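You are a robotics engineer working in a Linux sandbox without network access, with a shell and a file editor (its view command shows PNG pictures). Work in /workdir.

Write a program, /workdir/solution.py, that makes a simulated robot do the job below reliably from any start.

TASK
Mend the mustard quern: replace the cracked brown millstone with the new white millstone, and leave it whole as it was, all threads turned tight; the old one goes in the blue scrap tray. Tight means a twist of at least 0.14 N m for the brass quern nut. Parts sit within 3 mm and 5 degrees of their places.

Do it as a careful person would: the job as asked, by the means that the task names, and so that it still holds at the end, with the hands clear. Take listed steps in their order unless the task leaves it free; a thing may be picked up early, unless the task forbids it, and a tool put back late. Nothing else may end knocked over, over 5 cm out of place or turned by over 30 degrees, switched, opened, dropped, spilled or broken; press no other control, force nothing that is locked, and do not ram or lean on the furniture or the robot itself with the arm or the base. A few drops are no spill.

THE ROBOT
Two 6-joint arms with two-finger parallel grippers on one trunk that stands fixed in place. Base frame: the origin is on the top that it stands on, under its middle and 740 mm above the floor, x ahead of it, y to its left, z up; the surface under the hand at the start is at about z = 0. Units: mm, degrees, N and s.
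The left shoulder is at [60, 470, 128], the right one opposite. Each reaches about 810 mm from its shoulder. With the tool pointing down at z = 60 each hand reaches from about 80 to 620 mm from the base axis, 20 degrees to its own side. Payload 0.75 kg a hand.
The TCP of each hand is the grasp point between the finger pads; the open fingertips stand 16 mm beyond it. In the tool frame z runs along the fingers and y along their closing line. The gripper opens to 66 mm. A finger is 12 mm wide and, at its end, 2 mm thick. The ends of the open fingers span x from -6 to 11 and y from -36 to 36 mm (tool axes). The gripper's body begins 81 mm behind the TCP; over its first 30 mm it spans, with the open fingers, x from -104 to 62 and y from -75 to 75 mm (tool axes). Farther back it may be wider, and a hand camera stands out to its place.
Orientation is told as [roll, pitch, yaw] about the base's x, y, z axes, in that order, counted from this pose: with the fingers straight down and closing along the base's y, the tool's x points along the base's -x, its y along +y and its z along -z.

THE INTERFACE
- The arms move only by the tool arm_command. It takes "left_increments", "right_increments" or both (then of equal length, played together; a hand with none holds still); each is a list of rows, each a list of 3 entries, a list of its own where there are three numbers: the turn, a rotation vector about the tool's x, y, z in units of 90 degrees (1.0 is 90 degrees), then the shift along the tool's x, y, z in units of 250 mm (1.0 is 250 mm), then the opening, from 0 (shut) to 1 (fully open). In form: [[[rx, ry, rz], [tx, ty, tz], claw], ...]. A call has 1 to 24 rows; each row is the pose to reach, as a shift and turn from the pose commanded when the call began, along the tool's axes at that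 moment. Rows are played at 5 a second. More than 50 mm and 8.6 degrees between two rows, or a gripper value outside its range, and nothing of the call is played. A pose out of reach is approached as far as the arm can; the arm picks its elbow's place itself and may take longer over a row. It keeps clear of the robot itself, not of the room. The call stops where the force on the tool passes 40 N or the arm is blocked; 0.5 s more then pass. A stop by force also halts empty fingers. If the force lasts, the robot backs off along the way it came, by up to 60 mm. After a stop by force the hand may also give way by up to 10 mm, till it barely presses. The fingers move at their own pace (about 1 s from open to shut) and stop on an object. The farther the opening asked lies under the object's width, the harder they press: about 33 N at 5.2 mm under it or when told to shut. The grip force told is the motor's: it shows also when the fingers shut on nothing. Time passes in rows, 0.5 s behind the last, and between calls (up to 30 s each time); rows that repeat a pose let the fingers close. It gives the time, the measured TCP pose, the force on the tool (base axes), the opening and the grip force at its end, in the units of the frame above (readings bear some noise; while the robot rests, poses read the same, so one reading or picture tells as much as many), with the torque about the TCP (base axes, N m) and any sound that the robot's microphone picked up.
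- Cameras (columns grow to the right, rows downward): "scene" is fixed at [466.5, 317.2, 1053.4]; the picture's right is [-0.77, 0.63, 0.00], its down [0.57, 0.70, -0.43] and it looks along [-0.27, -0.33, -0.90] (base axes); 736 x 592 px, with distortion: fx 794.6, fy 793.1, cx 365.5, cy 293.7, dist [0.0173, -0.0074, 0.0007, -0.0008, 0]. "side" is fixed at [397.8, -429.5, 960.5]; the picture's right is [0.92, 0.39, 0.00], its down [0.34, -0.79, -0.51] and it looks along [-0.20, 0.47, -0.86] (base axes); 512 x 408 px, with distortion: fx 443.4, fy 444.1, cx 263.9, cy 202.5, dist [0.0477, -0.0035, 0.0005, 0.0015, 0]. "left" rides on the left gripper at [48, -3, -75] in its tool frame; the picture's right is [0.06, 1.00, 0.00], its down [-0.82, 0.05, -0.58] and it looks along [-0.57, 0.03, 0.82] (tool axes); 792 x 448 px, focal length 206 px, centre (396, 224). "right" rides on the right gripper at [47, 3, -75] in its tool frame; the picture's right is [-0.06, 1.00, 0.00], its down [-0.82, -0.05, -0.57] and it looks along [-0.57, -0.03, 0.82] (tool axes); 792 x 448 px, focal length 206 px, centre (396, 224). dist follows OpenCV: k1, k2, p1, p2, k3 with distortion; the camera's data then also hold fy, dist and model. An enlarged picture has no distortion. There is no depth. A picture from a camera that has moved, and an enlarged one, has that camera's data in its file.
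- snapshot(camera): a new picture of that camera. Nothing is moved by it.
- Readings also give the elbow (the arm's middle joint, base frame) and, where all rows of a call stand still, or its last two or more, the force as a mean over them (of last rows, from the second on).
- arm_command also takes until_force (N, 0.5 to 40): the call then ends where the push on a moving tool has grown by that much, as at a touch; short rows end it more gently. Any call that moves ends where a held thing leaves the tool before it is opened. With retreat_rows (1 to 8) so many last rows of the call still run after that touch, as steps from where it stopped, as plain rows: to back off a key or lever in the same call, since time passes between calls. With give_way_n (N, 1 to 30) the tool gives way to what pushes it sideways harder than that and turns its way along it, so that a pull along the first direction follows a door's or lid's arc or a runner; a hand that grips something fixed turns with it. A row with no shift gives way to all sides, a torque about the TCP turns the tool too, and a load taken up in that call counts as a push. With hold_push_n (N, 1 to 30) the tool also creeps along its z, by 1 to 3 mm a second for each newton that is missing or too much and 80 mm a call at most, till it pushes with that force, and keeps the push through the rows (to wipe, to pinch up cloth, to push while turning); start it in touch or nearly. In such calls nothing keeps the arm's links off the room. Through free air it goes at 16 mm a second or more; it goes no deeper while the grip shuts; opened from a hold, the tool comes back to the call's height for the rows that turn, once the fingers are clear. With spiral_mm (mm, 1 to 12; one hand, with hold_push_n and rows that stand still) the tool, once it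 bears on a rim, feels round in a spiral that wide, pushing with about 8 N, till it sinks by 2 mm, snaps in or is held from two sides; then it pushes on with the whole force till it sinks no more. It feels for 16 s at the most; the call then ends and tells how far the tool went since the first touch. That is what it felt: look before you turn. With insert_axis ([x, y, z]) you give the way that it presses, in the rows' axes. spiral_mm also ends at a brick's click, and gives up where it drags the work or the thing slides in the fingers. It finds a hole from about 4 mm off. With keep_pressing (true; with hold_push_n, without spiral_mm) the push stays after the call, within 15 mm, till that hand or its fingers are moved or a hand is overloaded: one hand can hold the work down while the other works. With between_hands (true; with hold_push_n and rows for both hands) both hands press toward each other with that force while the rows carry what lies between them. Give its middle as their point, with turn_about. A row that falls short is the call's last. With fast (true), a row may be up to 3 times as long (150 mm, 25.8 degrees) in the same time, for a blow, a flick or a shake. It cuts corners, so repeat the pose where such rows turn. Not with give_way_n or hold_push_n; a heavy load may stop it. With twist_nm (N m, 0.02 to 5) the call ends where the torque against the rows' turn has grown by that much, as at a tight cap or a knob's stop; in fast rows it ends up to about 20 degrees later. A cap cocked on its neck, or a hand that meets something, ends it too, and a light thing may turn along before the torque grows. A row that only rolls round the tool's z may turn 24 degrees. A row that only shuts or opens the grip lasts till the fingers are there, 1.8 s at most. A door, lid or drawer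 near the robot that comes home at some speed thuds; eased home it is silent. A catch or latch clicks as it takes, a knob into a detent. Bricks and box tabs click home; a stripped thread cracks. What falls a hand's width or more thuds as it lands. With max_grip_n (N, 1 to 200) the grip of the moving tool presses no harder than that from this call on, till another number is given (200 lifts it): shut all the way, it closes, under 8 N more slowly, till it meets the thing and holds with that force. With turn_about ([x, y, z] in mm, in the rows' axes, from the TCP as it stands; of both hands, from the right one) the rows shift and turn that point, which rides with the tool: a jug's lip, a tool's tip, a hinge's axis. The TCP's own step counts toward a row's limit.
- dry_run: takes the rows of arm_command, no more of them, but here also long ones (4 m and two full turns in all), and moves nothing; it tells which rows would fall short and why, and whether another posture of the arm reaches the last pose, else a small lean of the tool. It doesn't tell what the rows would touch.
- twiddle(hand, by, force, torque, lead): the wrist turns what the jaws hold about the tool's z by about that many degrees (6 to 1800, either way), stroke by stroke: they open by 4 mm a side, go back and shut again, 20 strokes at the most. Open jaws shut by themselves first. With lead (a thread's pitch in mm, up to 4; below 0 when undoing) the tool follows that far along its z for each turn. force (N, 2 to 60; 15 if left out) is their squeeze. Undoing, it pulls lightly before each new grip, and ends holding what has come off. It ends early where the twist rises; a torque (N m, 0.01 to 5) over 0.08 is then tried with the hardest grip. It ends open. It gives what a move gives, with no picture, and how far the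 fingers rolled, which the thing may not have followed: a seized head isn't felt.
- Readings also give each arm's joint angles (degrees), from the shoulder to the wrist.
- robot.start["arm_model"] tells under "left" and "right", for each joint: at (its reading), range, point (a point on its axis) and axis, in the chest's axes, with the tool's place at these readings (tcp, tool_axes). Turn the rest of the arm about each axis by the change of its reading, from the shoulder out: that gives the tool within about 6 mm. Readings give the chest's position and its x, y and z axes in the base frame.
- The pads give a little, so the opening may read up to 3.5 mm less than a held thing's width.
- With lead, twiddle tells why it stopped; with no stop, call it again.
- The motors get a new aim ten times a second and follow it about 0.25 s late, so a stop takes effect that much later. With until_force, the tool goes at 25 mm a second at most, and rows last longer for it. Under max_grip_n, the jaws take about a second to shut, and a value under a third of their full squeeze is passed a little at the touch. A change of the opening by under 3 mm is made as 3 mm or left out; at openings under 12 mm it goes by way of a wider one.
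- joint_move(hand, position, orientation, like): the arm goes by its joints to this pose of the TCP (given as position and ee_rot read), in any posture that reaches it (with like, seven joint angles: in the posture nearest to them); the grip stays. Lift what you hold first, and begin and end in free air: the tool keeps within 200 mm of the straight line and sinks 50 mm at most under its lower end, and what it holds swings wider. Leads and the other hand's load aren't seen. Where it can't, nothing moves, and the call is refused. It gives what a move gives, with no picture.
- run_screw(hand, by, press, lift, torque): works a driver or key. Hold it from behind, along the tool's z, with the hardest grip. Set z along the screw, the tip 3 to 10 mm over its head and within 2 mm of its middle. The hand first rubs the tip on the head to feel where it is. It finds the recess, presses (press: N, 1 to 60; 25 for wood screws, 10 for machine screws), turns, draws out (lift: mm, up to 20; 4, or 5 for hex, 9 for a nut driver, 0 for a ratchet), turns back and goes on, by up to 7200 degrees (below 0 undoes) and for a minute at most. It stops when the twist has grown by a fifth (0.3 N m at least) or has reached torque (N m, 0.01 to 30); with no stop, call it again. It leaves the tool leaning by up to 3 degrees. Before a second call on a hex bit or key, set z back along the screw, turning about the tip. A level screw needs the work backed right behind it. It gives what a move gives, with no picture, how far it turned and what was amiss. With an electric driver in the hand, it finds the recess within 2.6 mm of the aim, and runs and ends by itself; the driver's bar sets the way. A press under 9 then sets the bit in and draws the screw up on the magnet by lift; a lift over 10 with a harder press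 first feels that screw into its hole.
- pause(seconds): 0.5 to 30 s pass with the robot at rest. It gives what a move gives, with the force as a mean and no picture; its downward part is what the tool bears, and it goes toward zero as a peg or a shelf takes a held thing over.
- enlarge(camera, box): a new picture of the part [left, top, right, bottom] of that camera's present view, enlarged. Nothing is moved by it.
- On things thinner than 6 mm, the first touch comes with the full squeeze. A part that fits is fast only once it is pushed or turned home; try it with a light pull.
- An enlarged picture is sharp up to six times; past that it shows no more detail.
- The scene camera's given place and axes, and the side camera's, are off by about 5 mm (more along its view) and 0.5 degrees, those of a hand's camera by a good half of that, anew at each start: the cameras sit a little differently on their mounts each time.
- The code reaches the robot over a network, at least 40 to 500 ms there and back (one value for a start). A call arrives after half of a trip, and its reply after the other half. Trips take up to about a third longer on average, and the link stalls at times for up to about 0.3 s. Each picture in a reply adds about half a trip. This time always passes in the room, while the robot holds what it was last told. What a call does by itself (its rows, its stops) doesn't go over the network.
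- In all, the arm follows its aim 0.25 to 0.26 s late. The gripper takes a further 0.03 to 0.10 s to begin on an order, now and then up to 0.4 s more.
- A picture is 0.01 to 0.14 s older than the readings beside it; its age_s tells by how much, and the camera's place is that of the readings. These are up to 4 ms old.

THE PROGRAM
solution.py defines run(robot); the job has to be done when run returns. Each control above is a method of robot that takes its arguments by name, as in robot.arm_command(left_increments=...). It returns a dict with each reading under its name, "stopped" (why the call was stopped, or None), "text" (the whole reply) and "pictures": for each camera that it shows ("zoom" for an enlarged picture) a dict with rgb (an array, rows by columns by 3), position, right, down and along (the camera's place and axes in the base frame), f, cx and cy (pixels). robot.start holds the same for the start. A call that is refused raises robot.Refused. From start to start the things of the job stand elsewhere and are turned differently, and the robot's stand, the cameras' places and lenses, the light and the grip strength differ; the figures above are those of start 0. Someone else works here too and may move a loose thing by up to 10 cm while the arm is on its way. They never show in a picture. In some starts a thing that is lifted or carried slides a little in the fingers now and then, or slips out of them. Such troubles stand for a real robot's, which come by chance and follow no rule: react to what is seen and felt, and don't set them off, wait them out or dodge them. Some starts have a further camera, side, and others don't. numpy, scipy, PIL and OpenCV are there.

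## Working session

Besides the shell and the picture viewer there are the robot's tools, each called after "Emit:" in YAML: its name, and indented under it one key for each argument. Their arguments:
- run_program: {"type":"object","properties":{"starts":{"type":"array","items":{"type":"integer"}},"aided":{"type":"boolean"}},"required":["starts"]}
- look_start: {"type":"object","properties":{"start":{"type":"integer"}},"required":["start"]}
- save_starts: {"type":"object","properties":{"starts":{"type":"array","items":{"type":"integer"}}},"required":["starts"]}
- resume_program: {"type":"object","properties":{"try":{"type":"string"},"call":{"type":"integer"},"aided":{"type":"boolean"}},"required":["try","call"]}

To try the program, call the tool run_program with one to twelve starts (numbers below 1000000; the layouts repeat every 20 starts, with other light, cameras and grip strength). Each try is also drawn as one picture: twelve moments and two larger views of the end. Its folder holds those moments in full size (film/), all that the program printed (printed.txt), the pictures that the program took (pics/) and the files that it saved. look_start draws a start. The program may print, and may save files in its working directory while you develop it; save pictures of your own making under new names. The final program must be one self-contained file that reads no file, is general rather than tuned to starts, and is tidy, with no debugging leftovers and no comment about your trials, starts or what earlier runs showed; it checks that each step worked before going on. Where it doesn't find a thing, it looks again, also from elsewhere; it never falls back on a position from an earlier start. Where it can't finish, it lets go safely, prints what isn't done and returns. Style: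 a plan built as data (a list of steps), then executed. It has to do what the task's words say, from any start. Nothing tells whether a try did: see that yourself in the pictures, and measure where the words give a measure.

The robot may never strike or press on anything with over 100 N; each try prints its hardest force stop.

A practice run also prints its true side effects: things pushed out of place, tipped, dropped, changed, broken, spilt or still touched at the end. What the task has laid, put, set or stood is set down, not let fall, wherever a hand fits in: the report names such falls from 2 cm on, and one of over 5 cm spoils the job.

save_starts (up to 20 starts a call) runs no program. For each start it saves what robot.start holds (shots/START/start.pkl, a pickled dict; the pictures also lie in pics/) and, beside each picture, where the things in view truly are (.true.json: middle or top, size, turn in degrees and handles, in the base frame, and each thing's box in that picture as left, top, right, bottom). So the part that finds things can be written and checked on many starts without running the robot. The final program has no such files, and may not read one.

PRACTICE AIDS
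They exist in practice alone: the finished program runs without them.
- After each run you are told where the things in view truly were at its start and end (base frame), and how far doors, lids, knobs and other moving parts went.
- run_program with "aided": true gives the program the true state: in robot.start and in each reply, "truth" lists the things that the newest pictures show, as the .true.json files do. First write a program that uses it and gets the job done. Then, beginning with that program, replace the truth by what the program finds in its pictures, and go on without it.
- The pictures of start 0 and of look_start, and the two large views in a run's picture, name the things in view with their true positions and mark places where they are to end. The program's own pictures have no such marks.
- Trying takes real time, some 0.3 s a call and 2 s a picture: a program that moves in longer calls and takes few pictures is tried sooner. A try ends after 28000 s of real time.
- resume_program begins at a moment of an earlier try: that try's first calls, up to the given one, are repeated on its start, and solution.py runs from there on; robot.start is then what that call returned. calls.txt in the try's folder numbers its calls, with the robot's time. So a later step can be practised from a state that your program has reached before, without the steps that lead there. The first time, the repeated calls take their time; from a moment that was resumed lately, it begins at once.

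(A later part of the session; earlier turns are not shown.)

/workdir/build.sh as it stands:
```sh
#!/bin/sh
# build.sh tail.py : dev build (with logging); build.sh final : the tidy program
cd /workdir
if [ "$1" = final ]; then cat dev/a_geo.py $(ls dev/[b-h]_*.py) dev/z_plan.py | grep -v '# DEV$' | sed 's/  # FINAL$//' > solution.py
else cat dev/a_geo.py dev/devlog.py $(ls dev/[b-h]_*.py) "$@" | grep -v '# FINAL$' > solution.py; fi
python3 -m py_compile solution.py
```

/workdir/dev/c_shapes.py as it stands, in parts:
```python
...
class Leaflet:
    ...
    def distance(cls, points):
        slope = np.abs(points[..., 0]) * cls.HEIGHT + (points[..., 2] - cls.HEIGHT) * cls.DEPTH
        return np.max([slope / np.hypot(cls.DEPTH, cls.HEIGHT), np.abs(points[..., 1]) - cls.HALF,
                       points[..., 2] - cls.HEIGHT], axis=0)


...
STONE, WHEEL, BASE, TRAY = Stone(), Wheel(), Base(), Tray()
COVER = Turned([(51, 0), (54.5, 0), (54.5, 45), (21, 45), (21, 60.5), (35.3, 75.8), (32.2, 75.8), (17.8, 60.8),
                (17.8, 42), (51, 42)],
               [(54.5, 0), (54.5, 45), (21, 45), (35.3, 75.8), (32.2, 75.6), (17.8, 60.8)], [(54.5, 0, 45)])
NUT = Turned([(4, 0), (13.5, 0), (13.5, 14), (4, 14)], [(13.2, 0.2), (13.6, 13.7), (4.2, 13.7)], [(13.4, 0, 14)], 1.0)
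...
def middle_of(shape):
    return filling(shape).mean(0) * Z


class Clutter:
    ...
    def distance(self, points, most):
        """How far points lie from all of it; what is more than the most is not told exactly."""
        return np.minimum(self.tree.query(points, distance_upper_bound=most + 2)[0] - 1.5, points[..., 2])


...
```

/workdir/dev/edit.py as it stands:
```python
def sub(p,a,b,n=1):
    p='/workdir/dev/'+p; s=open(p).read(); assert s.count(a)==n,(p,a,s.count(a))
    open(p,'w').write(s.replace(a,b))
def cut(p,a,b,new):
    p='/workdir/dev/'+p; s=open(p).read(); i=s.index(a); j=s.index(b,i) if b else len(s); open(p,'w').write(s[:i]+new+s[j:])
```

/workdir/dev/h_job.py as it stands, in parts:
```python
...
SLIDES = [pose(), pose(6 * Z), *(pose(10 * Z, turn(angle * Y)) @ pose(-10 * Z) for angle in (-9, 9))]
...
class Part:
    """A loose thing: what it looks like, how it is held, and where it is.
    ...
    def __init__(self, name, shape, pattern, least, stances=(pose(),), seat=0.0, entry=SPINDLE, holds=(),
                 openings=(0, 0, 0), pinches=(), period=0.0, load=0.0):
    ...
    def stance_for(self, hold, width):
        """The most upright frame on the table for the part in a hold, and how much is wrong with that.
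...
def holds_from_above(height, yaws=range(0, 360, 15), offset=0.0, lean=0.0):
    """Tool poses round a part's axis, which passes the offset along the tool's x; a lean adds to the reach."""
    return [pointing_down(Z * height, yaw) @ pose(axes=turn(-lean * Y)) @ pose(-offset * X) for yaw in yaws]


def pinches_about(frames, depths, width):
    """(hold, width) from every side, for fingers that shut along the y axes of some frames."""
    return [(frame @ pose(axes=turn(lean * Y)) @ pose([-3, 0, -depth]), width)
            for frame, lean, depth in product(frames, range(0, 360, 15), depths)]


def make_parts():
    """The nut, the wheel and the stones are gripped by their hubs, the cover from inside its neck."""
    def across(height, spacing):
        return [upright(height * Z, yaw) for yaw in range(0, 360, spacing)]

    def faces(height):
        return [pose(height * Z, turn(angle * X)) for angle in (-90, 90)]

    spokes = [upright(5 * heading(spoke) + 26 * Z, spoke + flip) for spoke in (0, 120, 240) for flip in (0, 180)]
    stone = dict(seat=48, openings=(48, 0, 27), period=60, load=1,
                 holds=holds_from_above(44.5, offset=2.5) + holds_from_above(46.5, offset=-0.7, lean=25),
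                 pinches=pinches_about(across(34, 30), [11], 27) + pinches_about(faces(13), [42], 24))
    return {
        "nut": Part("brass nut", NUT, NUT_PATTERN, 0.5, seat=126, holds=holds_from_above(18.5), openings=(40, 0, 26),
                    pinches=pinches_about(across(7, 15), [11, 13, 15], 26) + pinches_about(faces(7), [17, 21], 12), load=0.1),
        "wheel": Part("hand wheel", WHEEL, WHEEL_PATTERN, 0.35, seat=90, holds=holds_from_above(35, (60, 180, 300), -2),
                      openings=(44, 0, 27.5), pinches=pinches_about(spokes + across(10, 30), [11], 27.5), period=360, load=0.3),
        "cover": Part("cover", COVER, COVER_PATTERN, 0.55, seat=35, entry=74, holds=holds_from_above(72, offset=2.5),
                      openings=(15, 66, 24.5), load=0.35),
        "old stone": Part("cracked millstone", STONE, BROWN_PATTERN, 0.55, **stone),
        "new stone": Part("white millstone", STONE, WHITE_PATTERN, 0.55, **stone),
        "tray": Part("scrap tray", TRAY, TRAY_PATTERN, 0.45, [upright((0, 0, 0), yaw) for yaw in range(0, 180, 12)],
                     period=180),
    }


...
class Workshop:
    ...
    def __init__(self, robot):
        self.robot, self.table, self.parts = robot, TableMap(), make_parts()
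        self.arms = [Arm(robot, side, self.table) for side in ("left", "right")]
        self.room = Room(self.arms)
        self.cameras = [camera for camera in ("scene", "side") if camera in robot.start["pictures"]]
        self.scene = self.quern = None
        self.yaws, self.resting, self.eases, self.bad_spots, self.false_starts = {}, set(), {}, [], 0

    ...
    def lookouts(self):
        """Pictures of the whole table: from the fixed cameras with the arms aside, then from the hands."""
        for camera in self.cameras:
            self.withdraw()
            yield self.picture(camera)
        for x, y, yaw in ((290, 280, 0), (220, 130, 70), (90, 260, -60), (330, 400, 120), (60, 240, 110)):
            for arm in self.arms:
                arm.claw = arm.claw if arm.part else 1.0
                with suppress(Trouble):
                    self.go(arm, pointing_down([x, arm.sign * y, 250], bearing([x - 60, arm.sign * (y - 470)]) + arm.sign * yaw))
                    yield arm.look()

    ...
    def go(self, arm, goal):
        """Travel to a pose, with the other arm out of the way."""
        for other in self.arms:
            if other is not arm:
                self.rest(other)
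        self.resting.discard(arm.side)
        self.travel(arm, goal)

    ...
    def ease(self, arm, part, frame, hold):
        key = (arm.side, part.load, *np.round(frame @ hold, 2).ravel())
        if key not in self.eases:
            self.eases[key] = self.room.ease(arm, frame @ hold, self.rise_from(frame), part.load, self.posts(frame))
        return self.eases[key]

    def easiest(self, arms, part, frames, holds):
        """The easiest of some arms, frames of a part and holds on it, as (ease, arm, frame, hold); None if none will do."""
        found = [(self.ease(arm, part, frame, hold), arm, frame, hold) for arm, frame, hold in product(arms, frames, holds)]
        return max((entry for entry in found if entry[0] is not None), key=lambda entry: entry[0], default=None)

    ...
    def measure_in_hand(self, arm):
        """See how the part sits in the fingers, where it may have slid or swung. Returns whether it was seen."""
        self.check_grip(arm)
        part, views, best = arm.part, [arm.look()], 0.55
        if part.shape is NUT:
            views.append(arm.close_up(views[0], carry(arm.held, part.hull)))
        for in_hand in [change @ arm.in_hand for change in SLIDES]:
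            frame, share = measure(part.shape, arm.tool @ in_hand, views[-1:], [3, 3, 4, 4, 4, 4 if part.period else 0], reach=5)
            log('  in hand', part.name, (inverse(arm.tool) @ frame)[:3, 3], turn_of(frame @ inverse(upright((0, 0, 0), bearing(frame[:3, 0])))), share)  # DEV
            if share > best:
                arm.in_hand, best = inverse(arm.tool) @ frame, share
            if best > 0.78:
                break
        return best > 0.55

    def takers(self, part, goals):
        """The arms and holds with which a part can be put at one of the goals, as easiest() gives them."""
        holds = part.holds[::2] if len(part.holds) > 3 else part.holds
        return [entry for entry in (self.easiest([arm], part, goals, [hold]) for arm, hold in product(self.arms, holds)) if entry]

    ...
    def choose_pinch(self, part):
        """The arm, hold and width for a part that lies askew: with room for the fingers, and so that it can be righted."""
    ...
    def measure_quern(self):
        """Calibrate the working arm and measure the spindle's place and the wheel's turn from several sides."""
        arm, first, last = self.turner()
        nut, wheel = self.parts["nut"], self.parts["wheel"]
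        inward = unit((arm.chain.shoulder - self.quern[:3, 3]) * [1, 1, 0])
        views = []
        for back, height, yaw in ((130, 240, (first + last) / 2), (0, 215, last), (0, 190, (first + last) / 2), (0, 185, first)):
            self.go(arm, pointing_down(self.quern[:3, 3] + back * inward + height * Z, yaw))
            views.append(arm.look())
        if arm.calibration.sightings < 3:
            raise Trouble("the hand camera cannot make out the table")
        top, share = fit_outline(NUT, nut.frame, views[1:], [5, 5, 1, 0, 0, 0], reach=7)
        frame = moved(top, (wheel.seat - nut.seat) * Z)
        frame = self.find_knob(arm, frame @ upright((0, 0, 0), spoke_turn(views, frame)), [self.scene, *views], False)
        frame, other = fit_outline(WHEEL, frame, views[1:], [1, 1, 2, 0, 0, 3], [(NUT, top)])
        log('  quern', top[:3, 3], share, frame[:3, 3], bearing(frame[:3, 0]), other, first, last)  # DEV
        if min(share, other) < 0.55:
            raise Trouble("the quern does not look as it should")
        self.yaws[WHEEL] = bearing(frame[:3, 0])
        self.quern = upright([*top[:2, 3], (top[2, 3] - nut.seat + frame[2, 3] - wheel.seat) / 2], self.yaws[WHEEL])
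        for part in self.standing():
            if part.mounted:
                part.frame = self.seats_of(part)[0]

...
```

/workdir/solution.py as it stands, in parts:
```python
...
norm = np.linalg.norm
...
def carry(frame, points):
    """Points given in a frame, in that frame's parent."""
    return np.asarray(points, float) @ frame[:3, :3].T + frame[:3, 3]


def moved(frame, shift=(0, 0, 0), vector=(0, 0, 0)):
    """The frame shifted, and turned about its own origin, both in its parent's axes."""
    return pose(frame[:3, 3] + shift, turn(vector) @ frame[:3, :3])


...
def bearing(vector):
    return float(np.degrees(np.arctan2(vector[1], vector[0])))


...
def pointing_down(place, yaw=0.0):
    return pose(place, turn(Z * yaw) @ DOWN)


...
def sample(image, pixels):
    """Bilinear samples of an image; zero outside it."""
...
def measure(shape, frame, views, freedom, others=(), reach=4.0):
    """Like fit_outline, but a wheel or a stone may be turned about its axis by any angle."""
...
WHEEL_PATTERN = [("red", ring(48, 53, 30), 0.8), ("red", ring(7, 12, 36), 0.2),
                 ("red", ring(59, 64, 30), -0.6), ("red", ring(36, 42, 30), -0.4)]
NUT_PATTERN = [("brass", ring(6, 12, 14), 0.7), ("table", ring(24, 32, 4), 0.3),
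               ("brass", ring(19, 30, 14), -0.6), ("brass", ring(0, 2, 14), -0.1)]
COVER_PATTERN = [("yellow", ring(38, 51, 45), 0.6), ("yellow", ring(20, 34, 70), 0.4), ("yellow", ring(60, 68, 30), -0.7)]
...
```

```bash
cd /workdir; cat dev/f_find.py dev/g_room.py
```

```text
# ---------------------------------------------------------------- finding things by colour

def above(values, limit, softness=0.08):
    return np.clip((values - limit) / (2 * softness) + 0.5, 0, 1)


def colour_maps(view):
    """How much each pixel looks like each colour, judged against the table's own."""
    if not hasattr(view, "maps"):
        colour, rgb = table_colour(view), blur(view.rgb, 0.7)
        warm, cool = np.moveaxis(tint(rgb) - tint(colour), -1, 0)
        light = np.log((rgb[..., 1] + 6) / (colour[1] + 6))
        grey = above(warm, 0.09, 0.04) * above(-warm, -0.42) * above(cool, 0.02, 0.04) * above(-cool, -0.4)
        yellow = above(warm, 0.14) * above(-cool, 0.28)
        view.maps = {
            "table": table_mask(view, colour),
            "red": above(warm, 0.72, 0.12) * above(cool, -0.32),
            "yellow": yellow,
            "brass": np.maximum(yellow, above(warm, 0.1, 0.04) * above(light, 0.25, 0.1)),
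            "brown": above(warm, 0.3) * above(-warm, -0.75) * above(cool, -0.36) * above(-cool, -0.08),
            "wood": above(warm, 0.14, 0.04) * above(-warm, -0.68) * above(cool, -0.44) * above(-cool, -0.12),
            "white": grey * above(light, 0.12, 0.12),
            "black": grey * above(-light, 0.45, 0.15),
            "blue": above(cool - warm, 0.45, 0.12) * above(cool, 0.3),
        }
        view.maps = {name: np.asarray(values, np.float32) for name, values in view.maps.items()}
    return view.maps


def plan_view(view, image, height, low, high, cell):
    """An image of the view resampled on a level grid; also the grid's points and what of it is seen."""
    x, y = np.meshgrid(np.arange(low[0], high[0], cell), np.arange(low[1], high[1], cell), indexing="ij")
    points = np.stack([x, y, np.full_like(x, height)], -1).astype(float)
    pixels = view.project(points)
    seen = (sample(view.clear, pixels) > 0.99).astype(np.float32)
    return sample(image, pixels) * seen, points, seen


def share_of(view, colour, place, radius):
    """How much of what is seen of a level disc has a colour; 1 if hardly any of it is seen."""
    values, points, seen = plan_view(view, colour_maps(view)[colour], place[2], place - radius, place + radius, 2.0)
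    within = norm(points - place, axis=-1) < radius
    return (values[within].sum() + 20) / (seen[within].sum() + 20)


def tray_misfit(view, frame):
    """How much of a picture contradicts a tray at a frame, in parts of its area: table within it, or blue beside it."""
    def area(margin):
        image = np.zeros_like(view.clear)
        corners = level_grid((-1, -1), (2, 2), 2) * (Tray.HALF + margin + Tray.OBLONG * X)
        pixels = view.project(carry(frame, np.vstack([corners, corners + Tray.height * Z])))
        return cv2.fillConvexPoly(image, cv2.convexHull(np.clip(pixels, -4000, 4000).astype(np.int32)), 1)

    maps, within = colour_maps(view), area(-6)
    wrong = maps["table"] * within + maps["blue"] * (area(40) - area(4))
    return (wrong * view.clear).sum() / (1 + (within * (view.clear + 0.2)).sum())


def level_grid(low, high, cell):
    """Points on the table between two corners."""
    return np.mgrid[low[0]:high[0]:cell, low[1]:high[1]:cell, 0:1].reshape(3, -1).T


def ring(inner, outer, height, oblong=None):
    """Points spread over a level ring or, given by how much it is longer along x, over an oblong band."""
    steps = np.arange(48)
    out = np.stack([heading(137.5 * step) for step in steps])
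    radii = inner + (outer - inner) * (steps[:, None] * 0.414 % 1)
    if oblong is not None:
        return out / np.abs(out).max(1, keepdims=True) * (radii + oblong * X) + height * Z
    return out * radii + height * Z


def find_pattern(view, pattern, stances, low, high):
    """The frame between two corners at which a pattern of colours fits best, and its fit (up to 1).

    pattern: (colour, points on the thing, weight); stances: the frames in which the thing may rest at x = y = 0.
    """
    maps = colour_maps(view)

    def fit(places, stance, count):
        total = 0.0
        for colour, points, weight in pattern:
            pixels = view.project(places[:, None] + carry(stance, points[:count]))
            seen = sample(view.clear, pixels)
            enough = count * (0.6 if weight > 0 else 0.3)
            total += weight * (sample(maps[colour], pixels) * seen).sum(1) / np.maximum(seen.sum(1), enough)
        return total

    coarse, fine, found = level_grid(low, high, 5.0), level_grid((-3, -3), (3.1, 3.1), 1.5), []
    for stance in stances:
        places = (coarse[np.argsort(fit(coarse, stance, 16))[-40:], None] + fine).reshape(-1, 3)
        scores = fit(places, stance, 48)
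        peak = (scores > scores.max() - 0.02) & (norm(places - places[scores.argmax()], axis=1) < 12)
        found.append((moved(stance, places[peak].mean(0)), float(scores.max())))
    return max(found, key=lambda entry: entry[1])


def find_trace(view, earlier, colour, radius, table, low, high):
    """Where between two corners most of a colour has come onto the table since an earlier view; None if nowhere."""
    (values, points, _), (old, _, _) = (plan_view(each, colour_maps(each)[colour], 15, low, high, 4.0)
                                        for each in (view, earlier))
    values = blur(np.maximum(0, values - cv2.dilate(old, disc(2))) * table.was_bare(points), 0.15 * radius)
    return points.reshape(-1, 3)[values.argmax()] if values.max() > 0.1 else None


def find_leaflet(view, low, high):
    """The likeliest frame of a leaflet that stands between two corners and faces the robot, and its fit."""
    maps = colour_maps(view)
    table = blur(maps["table"], 2)
    paper = blur(cv2.dilate(maps["white"] * (1 - maps["table"]), disc(2)), 2)
    face = Leaflet.on_front(*(values.ravel() for values in np.meshgrid(np.linspace(-0.9, 0.9, 5), [0.1, 0.4, 0.8])))
    across = np.concatenate([np.linspace(-0.9, 0.9, 12), np.repeat([-1, 1], 6)])
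    up = np.concatenate([np.zeros(12), np.tile(np.linspace(0.08, 0.8, 6), 2)])
    within = Leaflet.on_front(across * 0.96, np.maximum(up, 0.04))
    beyond = Leaflet.on_front(across * 1.05, up) + np.outer(up == 0, 11 * X)

    def fit(places, yaw):
        def at(image, points):
            return sample(image, view.project(places[:, None] + points @ turn(Z * yaw).T))
        return (at(paper, within) * at(table, beyond)).mean(1) + (0.2 * at(paper, face) - at(table, face)).mean(1)

    def best_of(places, yaws):
        found = []
        for yaw in yaws:
            chosen = places[unit(places) @ heading(yaw) < -0.5]
            if len(chosen):
                scores = fit(chosen, yaw)
                found.append((scores.max(), chosen[scores.argmax()], yaw))
        return max(found, key=lambda entry: entry[0])

    _, place, yaw = best_of(level_grid(low, high, 14.0), np.arange(0, 360, 5))
    score, place, yaw = best_of(level_grid(place - 24, place + 24, 4.0), yaw + np.arange(-6, 7, 1.5))
    log('leaflet', place, yaw, score)  # DEV
    return upright(place, yaw), score


def colour_round(views, frame, colour, offsets, usual):
    """For each degree that some points are turned about a frame's axis: how much more than usual they show a colour."""
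    points = carry(frame, np.stack([offsets @ turn(Z * angle).T for angle in range(360)]))
    total = 0.0
    for view in views:
        pixels = view.project(points)
        total += ((sample(colour_maps(view)[colour], pixels) - usual) * sample(view.clear, pixels)).mean(1)
    return total


def spoke_turn(views, frame):
    """By how much a wheel's spokes are turned from those of a frame."""
    red = colour_round(views, frame, "red", np.arange(22.0, 44.0, 2)[:, None] * X + WHEEL.LEVEL * Z, 0.2)
    return wrap(np.argmax(sum(np.roll(red, shift) for shift in range(-3, 4)).reshape(3, 120).sum(0)), 120)


def knob_signs(views, frame):
    """For each spoke of a wheel, how much speaks for the wooden knob standing at its end, or against it."""
    return colour_round(views, frame, "wood", WHEEL.RIM * X + np.arange(40.0, 62.0, 3)[:, None] * Z, 0.9)[::120]


def hole_turn(views, frame):
    """By how much a stone's six feed holes are turned from those of a frame."""
    angles, dark = np.arange(0.0, 360.0, 2.0), 0.0
    for view in views:
        pixels = view.project(carry(frame, [21 * heading(angle) + 26 * Z for angle in angles]))
        light = sample(blur(view.rgb[..., 1], 1.0), pixels)
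        dark += (np.median(light) - light) * sample(view.clear, pixels)
    return float(np.degrees(np.angle(dark @ np.exp(6j * np.radians(angles)))) / 6)


def measure(shape, frame, views, freedom, others=(), reach=4.0):
    """Like fit_outline, but a wheel or a stone may be turned about its axis by any angle."""
    frame, share = fit_outline(shape, frame, views, freedom, others, reach)
    if shape in (WHEEL, STONE):
        frame = frame @ upright((0, 0, 0), (spoke_turn if shape is WHEEL else hole_turn)(views, frame))
        frame, share = fit_outline(shape, frame, views, np.minimum(freedom, 2), others, 1.0)
    return frame, share


def edge_layers(view, colour, spread):
    """For each of eight directions, how much edge faces that way within a spread of each pixel, on or beside a colour."""
    down, right = np.gradient(blur(np.sqrt(view.rgb + 12), 0.8), axis=(0, 1))
    strengths = np.array([2 * norm(right * x + down * y, axis=-1) for x, y, _ in map(heading, np.arange(8) * 22.5)])
    near = cv2.dilate(colour_maps(view)[colour], disc(spread + 2))
    layers = np.float32(strengths / (strengths + 1.5) * (strengths > 0.9 * strengths.max(0)) * near)
    layers = np.array([blur(cv2.dilate(layer, disc(spread)), spread / 2) for layer in layers])
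    return layers - layers.mean(0) / 2


def edge_under(view, layers, shape, frame, shifts):
    """How much edge lies under the outlines of a shape, for each of many shifts of its frame."""
    points, tangents = (np.vstack(values) for values in zip(*shape.outlines(carry(inverse(frame), view.place))))
    chosen = np.linspace(0, len(points) - 1, 60).astype(int)
    chosen = chosen[~hidden(carry(frame, points[chosen]), view.place, shape, frame)]
    points, ahead = carry(frame, points[chosen]), carry(frame, points[chosen] + tangents[chosen])
    right, down = (view.project(ahead) - view.project(points)).T
    facing = np.round(np.degrees(np.arctan2(right, -down)) / 22.5).astype(int) % 8
    pixels = np.clip(view.project(shifts[:, None] + points) + 0.5, 0, view.size - 1).astype(int)
    return layers[facing, pixels[..., 1], pixels[..., 0]].mean(1)


def likely_middles(shape, colour, views, place, others, step):
    """Points round a place where a fallen shape may have its middle, and which of the views see each."""
    points = np.mgrid[-120:120:step, -120:120:step, 4:165:step].reshape(3, -1).T + place * [1, 1, 0]
    shown = np.array([sample(blur(colour_maps(view)[colour] * view.clear, shape.radius * view.scale_at(place) / 4),
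                             view.project(points)) for view in views])
    chosen = np.flatnonzero((shown > 0.25).sum(0) > 1)
    room = Clutter(others).distance(points[chosen], shape.radius + 3)
    chosen = chosen[(room > 3) & (room < shape.radius + 3)]
    points, shown = points[chosen], shown[:, chosen]
    if not len(points):
        return points, shown
    seen = np.array([(sample(view.clear, view.project(points)) > 0.99)
                     & ~np.any([hidden(points, view.place, *other) for other in others], axis=0) for view in views])
    chosen = np.argsort(-(shown * seen).sum(0) / (seen.sum(0) + 0.5))[:min(6000, (seen.sum(0) > 1).sum())]
    return points[chosen], seen[:, chosen]


def find_fallen(shape, colour, views, place, others, guesses):
    """Search several views for a shape that may lie anyhow round a place, or at one of some guessed frames.

    Returns the frame that explains most edges, and its merit, which grows with their share and number.
    """
    step, middle, found = 2.6 + 0.08 * shape.radius, middle_of(shape), []
    points, seen = likely_middles(shape, colour, views, place, others, step)
    layers = [edge_layers(view, colour, 0.45 * step * view.scale_at(place)) for view in views]
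    for attitude in attitudes(180)[:90 if shape is NUT else 180] if len(points) else []:
        frame, shifts = moved(attitude @ pose(-middle), points.mean(0)), points - points.mean(0)
        scores = sum(edge_under(view, edges, shape, frame, shifts) * sees for view, edges, sees in zip(views, layers, seen))
        scores /= seen.sum(0) + 0.5
        found += [(scores[index], moved(frame, shifts[index])) for index in np.argsort(-scores)[:3]]
    frames = list(guesses)
    for _, frame in sorted(found, key=lambda entry: -entry[0]):
        if len(frames) < 16 and all(norm(carry(frame, middle) - carry(other, middle)) > 2 * step
                                    or frame[:3, 2] @ other[:3, 2] < 0.9 for other in frames):
            frames.append(frame)

    def refine(frame):
        frame, share = measure(shape, frame, views, [4, 4, 4, 10, 10, 10], others, step)
        if shape is WHEEL:
            frame = frame @ upright((0, 0, 0), 120 * np.argmax(knob_signs(views, frame)))
        frame, share = fit_outline(shape, frame, views, [2, 2, 2, 4, 4, 4], others, 2)
        count = sum(EdgeProbe(view, shape, frame, others, 1).count for view in views)
        return (share - 0.55) * np.sqrt(count), frame, share

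    fits = sorted(map(refine, frames), key=lambda fit: -fit[0])
    for merit, frame, share in fits[:4]: log('    fallen?', carry(frame, shape.height / 2 * Z).round(0), 't%.0f merit %.1f share %.2f' % (tilt_of(frame), merit, share))  # DEV
    return fits[0][1], fits[0][0]


WHEEL_PATTERN = [("red", ring(48, 53, 30), 0.8), ("red", ring(7, 12, 36), 0.2),
                 ("red", ring(59, 64, 30), -0.6), ("red", ring(36, 42, 30), -0.4)]
NUT_PATTERN = [("brass", ring(6, 12, 14), 0.7), ("table", ring(24, 32, 4), 0.3),
               ("brass", ring(19, 30, 14), -0.6), ("brass", ring(0, 2, 14), -0.1)]
COVER_PATTERN = [("yellow", ring(38, 51, 45), 0.6), ("yellow", ring(20, 34, 70), 0.4), ("yellow", ring(60, 68, 30), -0.7)]
WHITE_PATTERN = [("white", ring(30, 47, 26), 0.85), ("black", ring(0, 11, 40), 0.15), ("white", ring(56, 68, 26), -0.9)]
BROWN_PATTERN = [("brown", ring(30, 47, 26), 0.85), ("black", ring(0, 11, 40), 0.15), ("brown", ring(54, 62, 26), -0.3)]
TRAY_PATTERN = [("blue", ring(0, 50, 15, Tray.OBLONG), 0.4), ("blue", ring(54, 68, 30, Tray.OBLONG), 0.6),
                ("blue", ring(74, 86, 24, Tray.OBLONG), -0.9)]


# ---------------------------------------------------------------- keeping clear

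def block(x, y, z):
    """Points that fill a box."""
    return np.stack(np.meshgrid(*(np.linspace(a, b, int((b - a) / 22) + 2) for a, b in (x, y, z))), -1).reshape(-1, 3)


FINGERTIPS = block((-2, 9), (-15, 15), (15, 16))
HAND = np.vstack([block((-6, 11), (-25, 25), (0, 16)), block((-12, 20), (-42, 42), (-30, -12)),
                  block((-20, 30), (-68, 68), (-66, -46)), block((-25, 32), (-75, 75), (-111, -81)),
                  block((30, 64), (-14, 14), (-111, -64)), block((-122, 0), (-32, 32), (-160, -81))])


def hand_points(opening, stroke, margin):
    """Points that fill the fingers with their stroke, and the hand behind them, grown by a margin."""
    body = HAND[HAND[:, 2] < -45]
    return np.vstack([Fingers(opening).filling(stroke), body + margin * unit(body * [1, 1, 0])])


class Room:
    """What the hands have to keep clear of. A post is an upright cylinder: x, y, radius, top."""

    MARGIN, FOREARM = 18.0, 45.0
    SWERVES = [(0, 0, 0), (0, 0, 40), (60, 0, 0), (0, 60, 0), (0, -60, 0), (-60, 0, 0), (120, 0, 30), (0, 120, 30),
               (0, -120, 30)]

    def __init__(self, arms):
        self.leaflets = []
        self.robot_posts = [(0, 0, 34, 2000), (0, 0, 62, 70)]
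        for arm in arms:
            self.robot_posts += [(*arm.chain.shoulder[:2], 105, 110), (*arm.chain.shoulder[:2], 70, 260)]

    def distance(self, arm, points, posts):
        """How far each point lies from the nearest post or leaflet."""
        posts = np.vstack([self.robot_posts + np.array([*arm.calibration.state[12:14], 0, 0]), *posts])
        out = norm(points[:, None, :2] - posts[:, :2], axis=-1) - posts[:, 2]
        up = points[:, None, 2] - posts[:, 3]
        distances = np.where((out > 0) & (up > 0), np.hypot(out, up), np.maximum(out, up)).min(1)
        for frame in self.leaflets:
            distances = np.minimum(distances, Leaflet.distance(carry(inverse(frame), points)) - 10)
        return distances

    def clearance(self, arm, angles, posts, travelling=False):
        """The least room round the hand and forearm; when travelling also round its load and over the table."""
        points = HAND
        if travelling and arm.part:
            points = np.vstack([HAND, carry(arm.in_hand, arm.part.hull)])
        points = carry(arm.calibration.tool(angles, arm.load), points)
        joints = arm.chain.solve(angles)[1] + arm.calibration.state[12:15]
        forearm = np.linspace(joints[2], joints[4], 8)
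        room = min(self.distance(arm, points, posts).min(), self.distance(arm, forearm, posts).min() - self.FOREARM)
        return min(room, points[:, 2].min()) if travelling else room

    def ease(self, arm, goal, rise, load, posts, need=6):
        """How well a hand can work at a pose and rise from it with a load; None if it cannot, or lacks the room needed."""
        worst, strain = 45.0, 0.0
        for frame in (moved(goal, rise * Z), goal):
            angles = arm.posture(frame)
            burden = np.inf if angles is None else arm.chain.burden(angles, load)
            if burden > 1 or abs(angles[5]) > 160:
                return None
            worst = min(worst, self.clearance(arm, angles, posts))
            strain = max(strain, 0.1 * abs(angles[5]) + 0.7 * max(0, 48 - angles[2]) + 0.5 * max(0, 30 - angles[4])
                         + 200 * max(0, burden - 0.88))
        return worst - strain - 0.5 * (180 - tilt_of(goal)) if worst > need else None

    def across(self, arm, start, end, posts, need, swerve=(0, 0, 0)):
        """The line of joint readings between two postures, bowed by a swerve; None if it lacks the room needed."""
        shares = np.linspace(0, 1, 25)[:, None]
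        bulge = np.linalg.lstsq(arm.chain.jacobian((start + end) / 2)[1], [*swerve, 0, 0, 0], rcond=1e-3)[0]
        line = start + shares * (end - start) + 4 * shares * (1 - shares) * bulge
        free = all((not any(swerve) or arm.chain.allows(line[k]) and arm.chain.burden(line[k], arm.load) < 1)
                   and self.clearance(arm, line[k], posts, True) >= need
                   for k in sorted(range(1, 24), key=lambda k: k % 4))
        return list(line) if free else None

    def detour(self, arm, start, end, posts, need):
        """Three lines that lead from one posture to another by way of scattered ones; None if there are none."""
        chance = np.random.default_rng(0)
        changes = chance.normal(size=(300, 6)) * [16, 16, 20, 0, 0, 45]
        changes[:, 4] = -changes[:, 1] - changes[:, 2]
        stops = [angles for angles in start + chance.random((300, 1)) * (end - start) + changes
                 if arm.chain.allows(angles) and arm.chain.burden(angles, arm.load) < 0.95
                 and self.clearance(arm, angles, posts, True) > need + 8]
        outs = [line for line in (self.across(arm, start, angles, posts, need) for angles in stops) if line]
        backs = [line for line in (self.across(arm, angles, end, posts, need) for angles in stops) if line]
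        ways = sorted(product(outs, backs), key=lambda way: norm(np.diff([start, way[0][-1], way[1][0], end], axis=0), axis=1).sum())
        for out, back in ways[:300]:
            line = self.across(arm, out[-1], back[0], posts, need)
            if line:
                return [out, line, back]
        return None

    def route(self, arm, goal, posts):
        """Lines of joint readings that lead to the goal: up, across or by a detour, and down."""
        last = arm.posture(goal)
        if last is None:
            raise Trouble(f"the {arm.side} arm cannot reach {np.round(goal[:3, 3])}")
        up, down = columns = [arm.straight(frame, moved(frame, 210 * Z), angles)[0]
                              for frame, angles in ((arm.tool, arm.angles), (goal, last))]
        rooms = [[self.clearance(arm, angles, posts, True) for angles in column] for column in columns]
        need = min(self.MARGIN, max(rooms[0]) - 3, max(rooms[1]) - 3)
        levels = [[i for i, room in enumerate(column) if room >= need] for column in rooms]
        choices = sorted((i + j + 0.03 * abs(i - j) + 0.1 * norm(swerve), i, j, swerve)
                         for i in levels[0] for j in levels[1] for swerve in self.SWERVES)
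        for _, i, j, swerve in choices[:400]:
            line = self.across(arm, up[i], down[j], posts, need - 3, swerve)
            if line:
                log('  route', i, j, swerve, need)  # DEV
                return [up[:i + 1], line, down[j::-1]]
        i, j = (column[:4][-1] for column in levels)
        for room in (need - 3, need - 10):
            lines = self.detour(arm, up[i], down[j], posts, room)
            if lines:
                log('  route DETOUR', room)  # DEV
                return [up[:i + 1], *lines, down[j::-1]]
        raise Trouble(f"the {arm.side} arm has no free way to {np.round(goal[:3, 3])}")
```

```bash
cd /workdir; awk 'length>125 {print FNR": "length": "$0}' solution.py; python3 - <<'EOF'
import ast,re,collections
src=open('/workdir/solution.py').read()
t=ast.parse(src)
names=collections.Counter()
for n in ast.walk(t):
    if isinstance(n,ast.Name) and isinstance(n.ctx,ast.Load): names[n.id]+=1
    if isinstance(n,ast.Attribute) and isinstance(n.ctx,ast.Load): names[n.attr]+=1
defs=[]
for n in ast.walk(t):
    if isinstance(n,(ast.FunctionDef,ast.ClassDef)): defs.append((n.name,n.lineno))
    if isinstance(n,ast.Name) and isinstance(n.ctx,ast.Store): defs.append((n.id,n.lineno))
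    if isinstance(n,ast.Attribute) and isinstance(n.ctx,ast.Store): defs.append((n.attr,n.lineno))
    if isinstance(n,ast.alias): defs.append((n.asname or n.name,0))
print([(d,l) for d,l in defs if names[d]==0 and not d.startswith('_')])
# unused locals / args
for f in ast.walk(t):
    if isinstance(f,ast.FunctionDef):
        loads={n.id for n in ast.walk(f) if isinstance(n,ast.Name) and isinstance(n.ctx,ast.Load)}
        st={n.id for n in ast.walk(f) if isinstance(n,ast.Name) and isinstance(n.ctx,ast.Store)}|{a.arg for a in f.args.args}
        u=st-loads-{'_','self','cls'}
        if u: print(f.name,f.lineno,u)
import builtins
known={d for d,_ in defs}|set(dir(builtins))|{a.arg for f in ast.walk(t) if isinstance(f,(ast.FunctionDef,ast.Lambda)) for a in f.args.args+[x for x in (f.args.kwarg,f.args.vararg) if x]}|{h.name for h in ast.walk(t) if isinstance(h,ast.ExceptHandler)}
print('undefined',{n.id for n in ast.walk(t) if isinstance(n,ast.Name) and n.id not in known})
EOF
cat dev/d_kin.py
```

```text
399: 128:         super().__init__([(0, 0), (80, 0), (80, 6), (68, 6), (66, 35), (50, 35), (50, 48), (4, 48), (4, 136), (0, 136)], [], [])
556: 126:         rise = sum(sample(soft, spots + (normals + s * along)[:, None]) - sample(soft, spots - (normals - s * along)[:, None])
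670: 127:         return (angles is not None and bool(np.all(np.abs(angles - self.limits.mean(1)) < np.ptp(self.limits, axis=1) / 2 - 4))
1296: 133:         ways = sorted(product(outs, backs), key=lambda way: norm(np.diff([start, way[0][-1], way[1][0], end], axis=0), axis=1).sum())
1424: 126:                     pinches=pinches_about(across(7, 15), [11, 13, 15], 26) + pinches_about(faces(7), [17, 21], 12), load=0.1),
1426: 128:                       openings=(44, 0, 27.5), pinches=pinches_about(spokes + across(10, 30), [11], 27.5), period=360, load=0.3),
1544: 129:                     self.go(arm, pointing_down([x, arm.sign * y, 250], bearing([x - 60, arm.sign * (y - 470)]) + arm.sign * yaw))
1700: 129:             frame, share = measure(part.shape, arm.tool @ in_hand, views[-1:], [3, 3, 4, 4, 4, 4 if part.period else 0], reach=5)
1710: 130:         return [entry for entry in (self.easiest([arm], part, goals, [hold]) for arm, hold in product(self.arms, holds)) if entry]
1714: 127:         both = [(self.ease(arm, part, part.frame, hold), there, arm, hold) for there, arm, _, hold in self.takers(part, goals)]
1715: 136:         found = [(here + there + 15 * (arm.side not in self.resting), arm, hold) for here, there, arm, hold in both if here is not None]
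1716: 128:         found = found or [entry[:2] + entry[3:] for entry in [self.easiest(self.arms, part, [part.frame], part.holds)] if entry]
1732: 137:             room = min(clutter.distance(carry(frame, hand), 4).min() for frame in (tool, moved(tool, 12 * Z), back, moved(back, 25 * Z)))
1734: 138:                 merit = 6 * min(room, 3) - 0.6 * part.stance_for(hold, width)[1] + 2 * (hold[:3, 3] - middle_of(part.shape)) @ hold[:3, 2]
2012: 129:         for back, height, yaw in ((130, 240, (first + last) / 2), (0, 215, last), (0, 190, (first + last) / 2), (0, 185, first)):
[]
outlines 420 {'eye'}
outlines 469 {'eye'}
undefined set()


# ---------------------------------------------------------------- kinematics and calibration

JOINTS = [0, 1, 3, 4, 5, 6]


class Chain:
    """The nominal kinematics of one arm, from the robot's own arm model; mirrored joints are counted like the others."""

    def __init__(self, start, side):
        model = start["arm_model"][side]
        chest = np.array(start["chest position"], float)
        self.sense = np.where([True, False, False, True, False, True], np.sign(model["axis"][0][2]), 1.0)
        self.at = np.array(model["at"], float)[JOINTS] * self.sense
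        self.limits = np.array(model["range"], float)[JOINTS]
        self.points = np.array(model["point"], float)[JOINTS] + chest
        self.axes = unit(np.array(model["axis"], float)[JOINTS]) * self.sense[:, None]
        self.tool = pose(model["tcp"] + chest, Rotation.from_matrix(np.array(model["tool_axes"]).T).as_matrix())
        self.twists = np.zeros((6, 4, 4))
        self.twists[:, :3, :3] = np.cross(np.eye(3), self.axes[:, None])
        self.twists[:, :3, 3] = np.cross(self.points, self.axes)
        self.shoulder = self.points[1]
        self.reach = norm(np.diff(self.points[[1, 2, 4]], axis=0), axis=1).sum()
        self.hand = norm(self.tool[:3, 3] - self.points[4])

    def solve(self, angles):
        """The tool's pose, and each joint's point and axis."""
        changes = np.radians(angles - self.at)[:, None, None]
        steps = np.eye(4) + np.sin(changes) * self.twists + (1 - np.cos(changes)) * self.twists @ self.twists
        frames = np.array(list(accumulate(steps, np.matmul)))
        points = (frames[:, :3, :3] @ self.points[..., None])[..., 0] + frames[:, :3, 3]
        return frames[-1] @ self.tool, points, (frames[:, :3, :3] @ self.axes[..., None])[..., 0]

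    def jacobian(self, angles):
        tool, points, axes = self.solve(angles)
        return tool, np.vstack([np.radians(np.cross(axes, tool[:3, 3] - points)).T, axes.T])

    def levers(self, angles):
        """How far the tool hangs out from each joint's axis, in units of 300 mm."""
        return np.degrees(self.jacobian(angles)[1][2]) / -300

    def burden(self, angles, load):
        """The share of the shoulder motor's strength that it takes to lift the arm with a load."""
        tool, points, _ = self.solve(angles)
        levers = norm((np.array([points[2], points[4], tool[:3, 3]]) - self.shoulder)[:, :2], axis=1)
        return levers @ [1.85, 1.8, 0.4 + 0.42 * load] / 1850

    def invert(self, goal, angles, model=None):
        """Joint angles near the given ones that reach the goal, or None; model may correct the tool's pose."""
        angles = np.array(angles, float)
        for _ in range(25):
            tool, jacobian = self.jacobian(angles)
            error = np.concatenate(gap(model(angles) if model else tool, goal))
            if norm(error) < 0.02:
                return angles
            step = np.linalg.solve(jacobian.T @ jacobian + 1e-4 * np.eye(6), jacobian.T @ error)
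            angles += step * min(1.0, 25 / np.abs(step).max())
        return None

    def allows(self, angles):
        return (angles is not None and bool(np.all(np.abs(angles - self.limits.mean(1)) < np.ptp(self.limits, axis=1) / 2 - 4))
                and angles[2] > 22 and angles[4] > 12)


class Calibration:
    """Where a hand truly is on the table map for given joint readings: a Kalman filter over the
    joints' zero errors, their sag, the hand camera's seat and the map's offset and scale."""

    SPREAD = np.array([1.5, 1, 1, 3, 3, 3, 0.4, 0.4, 0.6, 0.3, 0.3, 0.3, 7, 7, 1, 0.5, 0.4, 0.4, 0.5, 0.5, 0.8])
    NOISE = np.array([0.35, 0.35, 0.35, 0.09, 0.09, 0.09])

    def __init__(self, chain, mount):
        self.chain, self.mount = chain, mount
        self.state, self.covariance = np.zeros(len(self.SPREAD)), np.diag(self.SPREAD ** 2)
        self.rest = np.zeros(3), np.zeros(3)
        self.sightings = 0

    def model(self, angles, load, state):
        levers, errors = self.chain.levers(angles), state[:6].copy()
        errors[1:3] += levers[1:3] * (state[16:18] + load * state[18:20])
        errors[3:5] += levers[3:5] * load * state[20]
        tool = self.chain.solve(angles + errors)[0]
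        tool[:3, 3] = (tool[:3, 3] + state[12:15]) * (1 + state[15] / 100)
        return tool

    def seat(self, state):
        return pose(state[6:9], turn(state[9:12])) @ self.mount

    def tool(self, angles, load):
        return moved(self.model(angles, load, self.state), *self.rest)

    def camera(self, angles, load):
        return self.tool(angles, load) @ self.seat(self.state)

    def angles_for(self, goal, angles, load):
        """The joint readings at which the hand is truly at the goal, or None."""
        return self.chain.invert(goal, angles, lambda trial: self.tool(trial, load))

    def learn(self, angles, load, camera, information):
        """Take in one located picture. One that contradicts the others is refused, but casts doubt on them."""
        def misfit(state):
            return np.concatenate(gap(self.model(angles, load, state) @ self.seat(state), camera))

        noise, state = np.linalg.inv(information) + np.diag(self.NOISE ** 2), self.state
        for _ in range(3):
            error = misfit(state)
            slopes = np.stack([(error - misfit(state + step)) * 100 for step in np.eye(len(state)) / 100], 1)
            news = error + slopes @ (state - self.state)
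            weight = np.linalg.inv(slopes @ self.covariance @ slopes.T + noise)
            gain = self.covariance @ slopes.T @ weight
            state = self.state + gain @ news
        self.news = news, news @ weight @ news  # DEV
        if news @ weight @ news > 400:
            self.covariance = self.covariance + np.diag(self.SPREAD ** 2) / 4
            return False
        self.state, self.covariance = state, self.covariance - gain @ slopes @ self.covariance
        floor = np.diag(self.NOISE ** 2)
        left = floor @ np.linalg.solve(noise, misfit(state))
        modelled = self.model(angles, load, state)
        seen = moved(modelled @ self.seat(state), left[:3], left[3:]) @ inverse(self.seat(state))
        self.rest = gap(modelled, seen)
        self.sightings += 1
        return True
```

```bash
cd /workdir; python3 - <<'EOF'
exec(open('/workdir/dev/edit.py').read())
sub('c_shapes.py','''        super().__init__([(0, 0), (80, 0), (80, 6), (68, 6), (66, 35), (50, 35), (50, 48), (4, 48), (4, 136), (0, 136)], [], [])
''','''        section = [(0, 0), (80, 0), (80, 6), (68, 6), (66, 35), (50, 35), (50, 48), (4, 48), (4, 136), (0, 136)]
        super().__init__(section, [], [])
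''')
sub('c_shapes.py','''        rise = sum(sample(soft, spots + (normals + s * along)[:, None]) - sample(soft, spots - (normals - s * along)[:, None])
                   for s in (-1.5, 0, 1.5)) / 3
''','''        rise = sum(sample(soft, spots + (normals + s * along)[:, None])
                   - sample(soft, spots - (normals - s * along)[:, None]) for s in (-1.5, 0, 1.5)) / 3
''')
sub('d_kin.py','''        return (angles is not None and bool(np.all(np.abs(angles - self.limits.mean(1)) < np.ptp(self.limits, axis=1) / 2 - 4))
                and angles[2] > 22 and angles[4] > 12)
''','''        return (angles is not None and angles[2] > 22 and angles[4] > 12
                and bool(np.all(np.abs(angles - self.limits.mean(1)) < np.ptp(self.limits, axis=1) / 2 - 4)))
''')
sub('g_room.py','''        ways = sorted(product(outs, backs), key=lambda way: norm(np.diff([start, way[0][-1], way[1][0], end], axis=0), axis=1).sum())
''','''        ways = sorted(product(outs, backs),
                      key=lambda way: norm(np.diff([start, way[0][-1], way[1][0], end], axis=0), axis=1).sum())
''')
sub('h_job.py','''        "nut": Part("brass nut", NUT, NUT_PATTERN, 0.5, seat=126, holds=holds_from_above(18.5), openings=(40, 0, 26),
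                    pinches=pinches_about(across(7, 15), [11, 13, 15], 26) + pinches_about(faces(7), [17, 21], 12), load=0.1),
        "wheel": Part("hand wheel", WHEEL, WHEEL_PATTERN, 0.35, seat=90, holds=holds_from_above(35, (60, 180, 300), -2),
                      openings=(44, 0, 27.5), pinches=pinches_about(spokes + across(10, 30), [11], 27.5), period=360, load=0.3),
''','''        "nut": Part("brass nut", NUT, NUT_PATTERN, 0.5, seat=126, load=0.1,
                    holds=holds_from_above(18.5), openings=(40, 0, 26),
                    pinches=pinches_about(across(7, 15), [11, 13, 15], 26) + pinches_about(faces(7), [17, 21], 12)),
        "wheel": Part("hand wheel", WHEEL, WHEEL_PATTERN, 0.35, seat=90, period=360, load=0.3,
                      holds=holds_from_above(35, (60, 180, 300), -2), openings=(44, 0, 27.5),
                      pinches=pinches_about(spokes + across(10, 30), [11], 27.5)),
''')
sub('h_job.py','''        "cover": Part("cover", COVER, COVER_PATTERN, 0.55, seat=35, entry=74, holds=holds_from_above(72, offset=2.5),
                      openings=(15, 66, 24.5), load=0.35),
''','''        "cover": Part("cover", COVER, COVER_PATTERN, 0.55, seat=35, entry=74, load=0.35,
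                      holds=holds_from_above(72, offset=2.5), openings=(15, 66, 24.5)),
''')
sub('h_job.py','''                arm.claw = arm.claw if arm.part else 1.0
                with suppress(Trouble):
                    self.go(arm, pointing_down([x, arm.sign * y, 250], bearing([x - 60, arm.sign * (y - 470)]) + arm.sign * yaw))
''','''                arm.claw, place = arm.claw if arm.part else 1.0, np.array([x, arm.sign * y, 250])
                with suppress(Trouble):
                    self.go(arm, pointing_down(place, bearing(place - arm.chain.shoulder) + arm.sign * yaw))
''')
sub('h_job.py','''        for in_hand in [change @ arm.in_hand for change in SLIDES]:
            frame, share = measure(part.shape, arm.tool @ in_hand, views[-1:], [3, 3, 4, 4, 4, 4 if part.period else 0], reach=5)
''','''        freedom = [3, 3, 4, 4, 4, 4 if part.period else 0]
        for in_hand in [change @ arm.in_hand for change in SLIDES]:
            frame, share = measure(part.shape, arm.tool @ in_hand, views[-1:], freedom, reach=5)
''')
sub('h_job.py','''        return [entry for entry in (self.easiest([arm], part, goals, [hold]) for arm, hold in product(self.arms, holds)) if entry]
''','''        return list(filter(None, (self.easiest([arm], part, goals, [hold]) for arm, hold in product(self.arms, holds))))
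''')
sub('h_job.py','''        both = [(self.ease(arm, part, part.frame, hold), there, arm, hold) for there, arm, _, hold in self.takers(part, goals)]
        found = [(here + there + 15 * (arm.side not in self.resting), arm, hold) for here, there, arm, hold in both if here is not None]
        found = found or [entry[:2] + entry[3:] for entry in [self.easiest(self.arms, part, [part.frame], part.holds)] if entry]
        if not found:
            part.askew = not part.mounted
            return self.choose_pinch(part)
        return (*max(found, key=lambda entry: entry[0])[1:], part.width)
''','''        found = []
        for there, arm, _, hold in self.takers(part, goals):
            here = self.ease(arm, part, part.frame, hold)
            if here is not None:
                found.append((here + there + 15 * (arm.side not in self.resting), arm, part.frame, hold))
        best = max(found, key=lambda entry: entry[0]) if found else self.easiest(self.arms, part, [part.frame], part.holds)
        if best is None:
            part.askew = not part.mounted
            return self.choose_pinch(part)
        return best[1], best[3], part.width
''')
sub('h_job.py','''            room = min(clutter.distance(carry(frame, hand), 4).min() for frame in (tool, moved(tool, 12 * Z), back, moved(back, 25 * Z)))
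            if room > -0.6:
                merit = 6 * min(room, 3) - 0.6 * part.stance_for(hold, width)[1] + 2 * (hold[:3, 3] - middle_of(part.shape)) @ hold[:3, 2]
                found.append((merit, hold, width))
''','''            room = min(clutter.distance(carry(frame, hand), 4).min()
                       for frame in (tool, moved(tool, 12 * Z), back, moved(back, 25 * Z)))
            if room > -0.6:
                depth = (hold[:3, 3] - middle_of(part.shape)) @ hold[:3, 2]
                found.append((6 * min(room, 3) + 2 * depth - 0.6 * part.stance_for(hold, width)[1], hold, width))
''')
sub('h_job.py','''        views = []
        for back, height, yaw in ((130, 240, (first + last) / 2), (0, 215, last), (0, 190, (first + last) / 2), (0, 185, first)):
''','''        views, middle = [], (first + last) / 2
        for back, height, yaw in ((130, 240, middle), (0, 215, last), (0, 190, middle), (0, 185, first)):
''')
EOF
./build.sh final; awk 'length>120 {print FNR": "length": "$0}' solution.py; grep -n "DEV\|log(\|truth\|tell(" solution.py | head
```

```text
618: 121:     """The nominal kinematics of one arm, from the robot's own arm model; mirrored joints are counted like the others."""
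868: 121:         return [np.array([np.interp(way[-1] * share ** 2 * (3 - 2 * share), way, joint) for joint in np.transpose(line)])
898: 124:         return self.track([angles for line in legs if len(line) > 1 for angles in self.paced(line, step)], learn, **options)
1131: 122:     """For each of eight directions, how much edge faces that way within a spread of each pixel, on or beside a colour."""
1179: 124:         scores = sum(edge_under(view, edges, shape, frame, shifts) * sees for view, edges, sees in zip(views, layers, seen))
1204: 122: COVER_PATTERN = [("yellow", ring(38, 51, 45), 0.6), ("yellow", ring(20, 34, 70), 0.4), ("yellow", ring(60, 68, 30), -0.7)]
1265: 123:         """How well a hand can work at a pose and rise from it with a load; None if it cannot, or lacks the room needed."""
1351: 123:         self.seat, self.entry, self.holds, self.pinches, self.period, self.load = seat, entry, holds, pinches, period, load
1354: 122:         self.hull = np.vstack([(0, 0, 0), *(circle(shape.radius, height, spacing=20)[0] for height in (0, shape.height))])
1378: 123:         """The fingers' opening on their way to a grip of some width; a part that lies askew may leave them little room."""
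1461: 125:         return [part for part in self.parts.values() if part is not but and part.frame is not None and not self.holder(part)]
1489: 121:             posts += [(*self.quern[:2, 3], radius, top) for radius, top in ((82, 35), (105, 28), (51, 48), (5, SPINDLE))]
1522: 121:         frame, fit = find_pattern(view, part.pattern, [pose(part.seat * Z)] if part.mounted else part.stances, low, high)
1636: 124:         fits = [measure(part.shape, start, [view], freedom, others, 6) for start in [before] + [spotted] * int(margin >= 0)]
1683: 124:         """The easiest of some arms, frames of a part and holds on it, as (ease, arm, frame, hold); None if none will do."""
1684: 124:         found = [(self.ease(arm, part, frame, hold), arm, frame, hold) for arm, frame, hold in product(arms, frames, holds)]
1724: 123:         best = max(found, key=lambda entry: entry[0]) if found else self.easiest(self.arms, part, [part.frame], part.holds)
1731: 123:         """The arm, hold and width for a part that lies askew: with room for the fingers, and so that it can be righted."""
1756: 121:         """Bring an open hand over a part, following it if it has been moved. Returns the arm, the hold and its width."""
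1778: 122:                 frame, share = fit_outline(part.shape, part.frame, [view], part.freedom(2, 0.5, 3), self.neighbours(part))
1812: 121:         arm.move(moved(arm.tool, -(part.shape.radius + 30) * arm.tool[:3, 2] if part.askew else self.HOVER * Z), step=14)
1853: 122:             near = [entry for entry in takers if norm(spots[index] - entry[1].chain.shoulder) < entry[1].chain.reach + 60]
2095: 122:         for height, enough, step in ((part.entry - 8, part.entry - 3, self.GENTLY), (part.seat + 7, part.seat + 13, 3.5)):
159:    logs = np.log(rgb + 6.0)
205:        light = np.log(view.rgb @ np.float32([0.3, 0.45, 0.25]) + 5)
965:        light = np.log((rgb[..., 1] + 6) / (colour[1] + 6))
```

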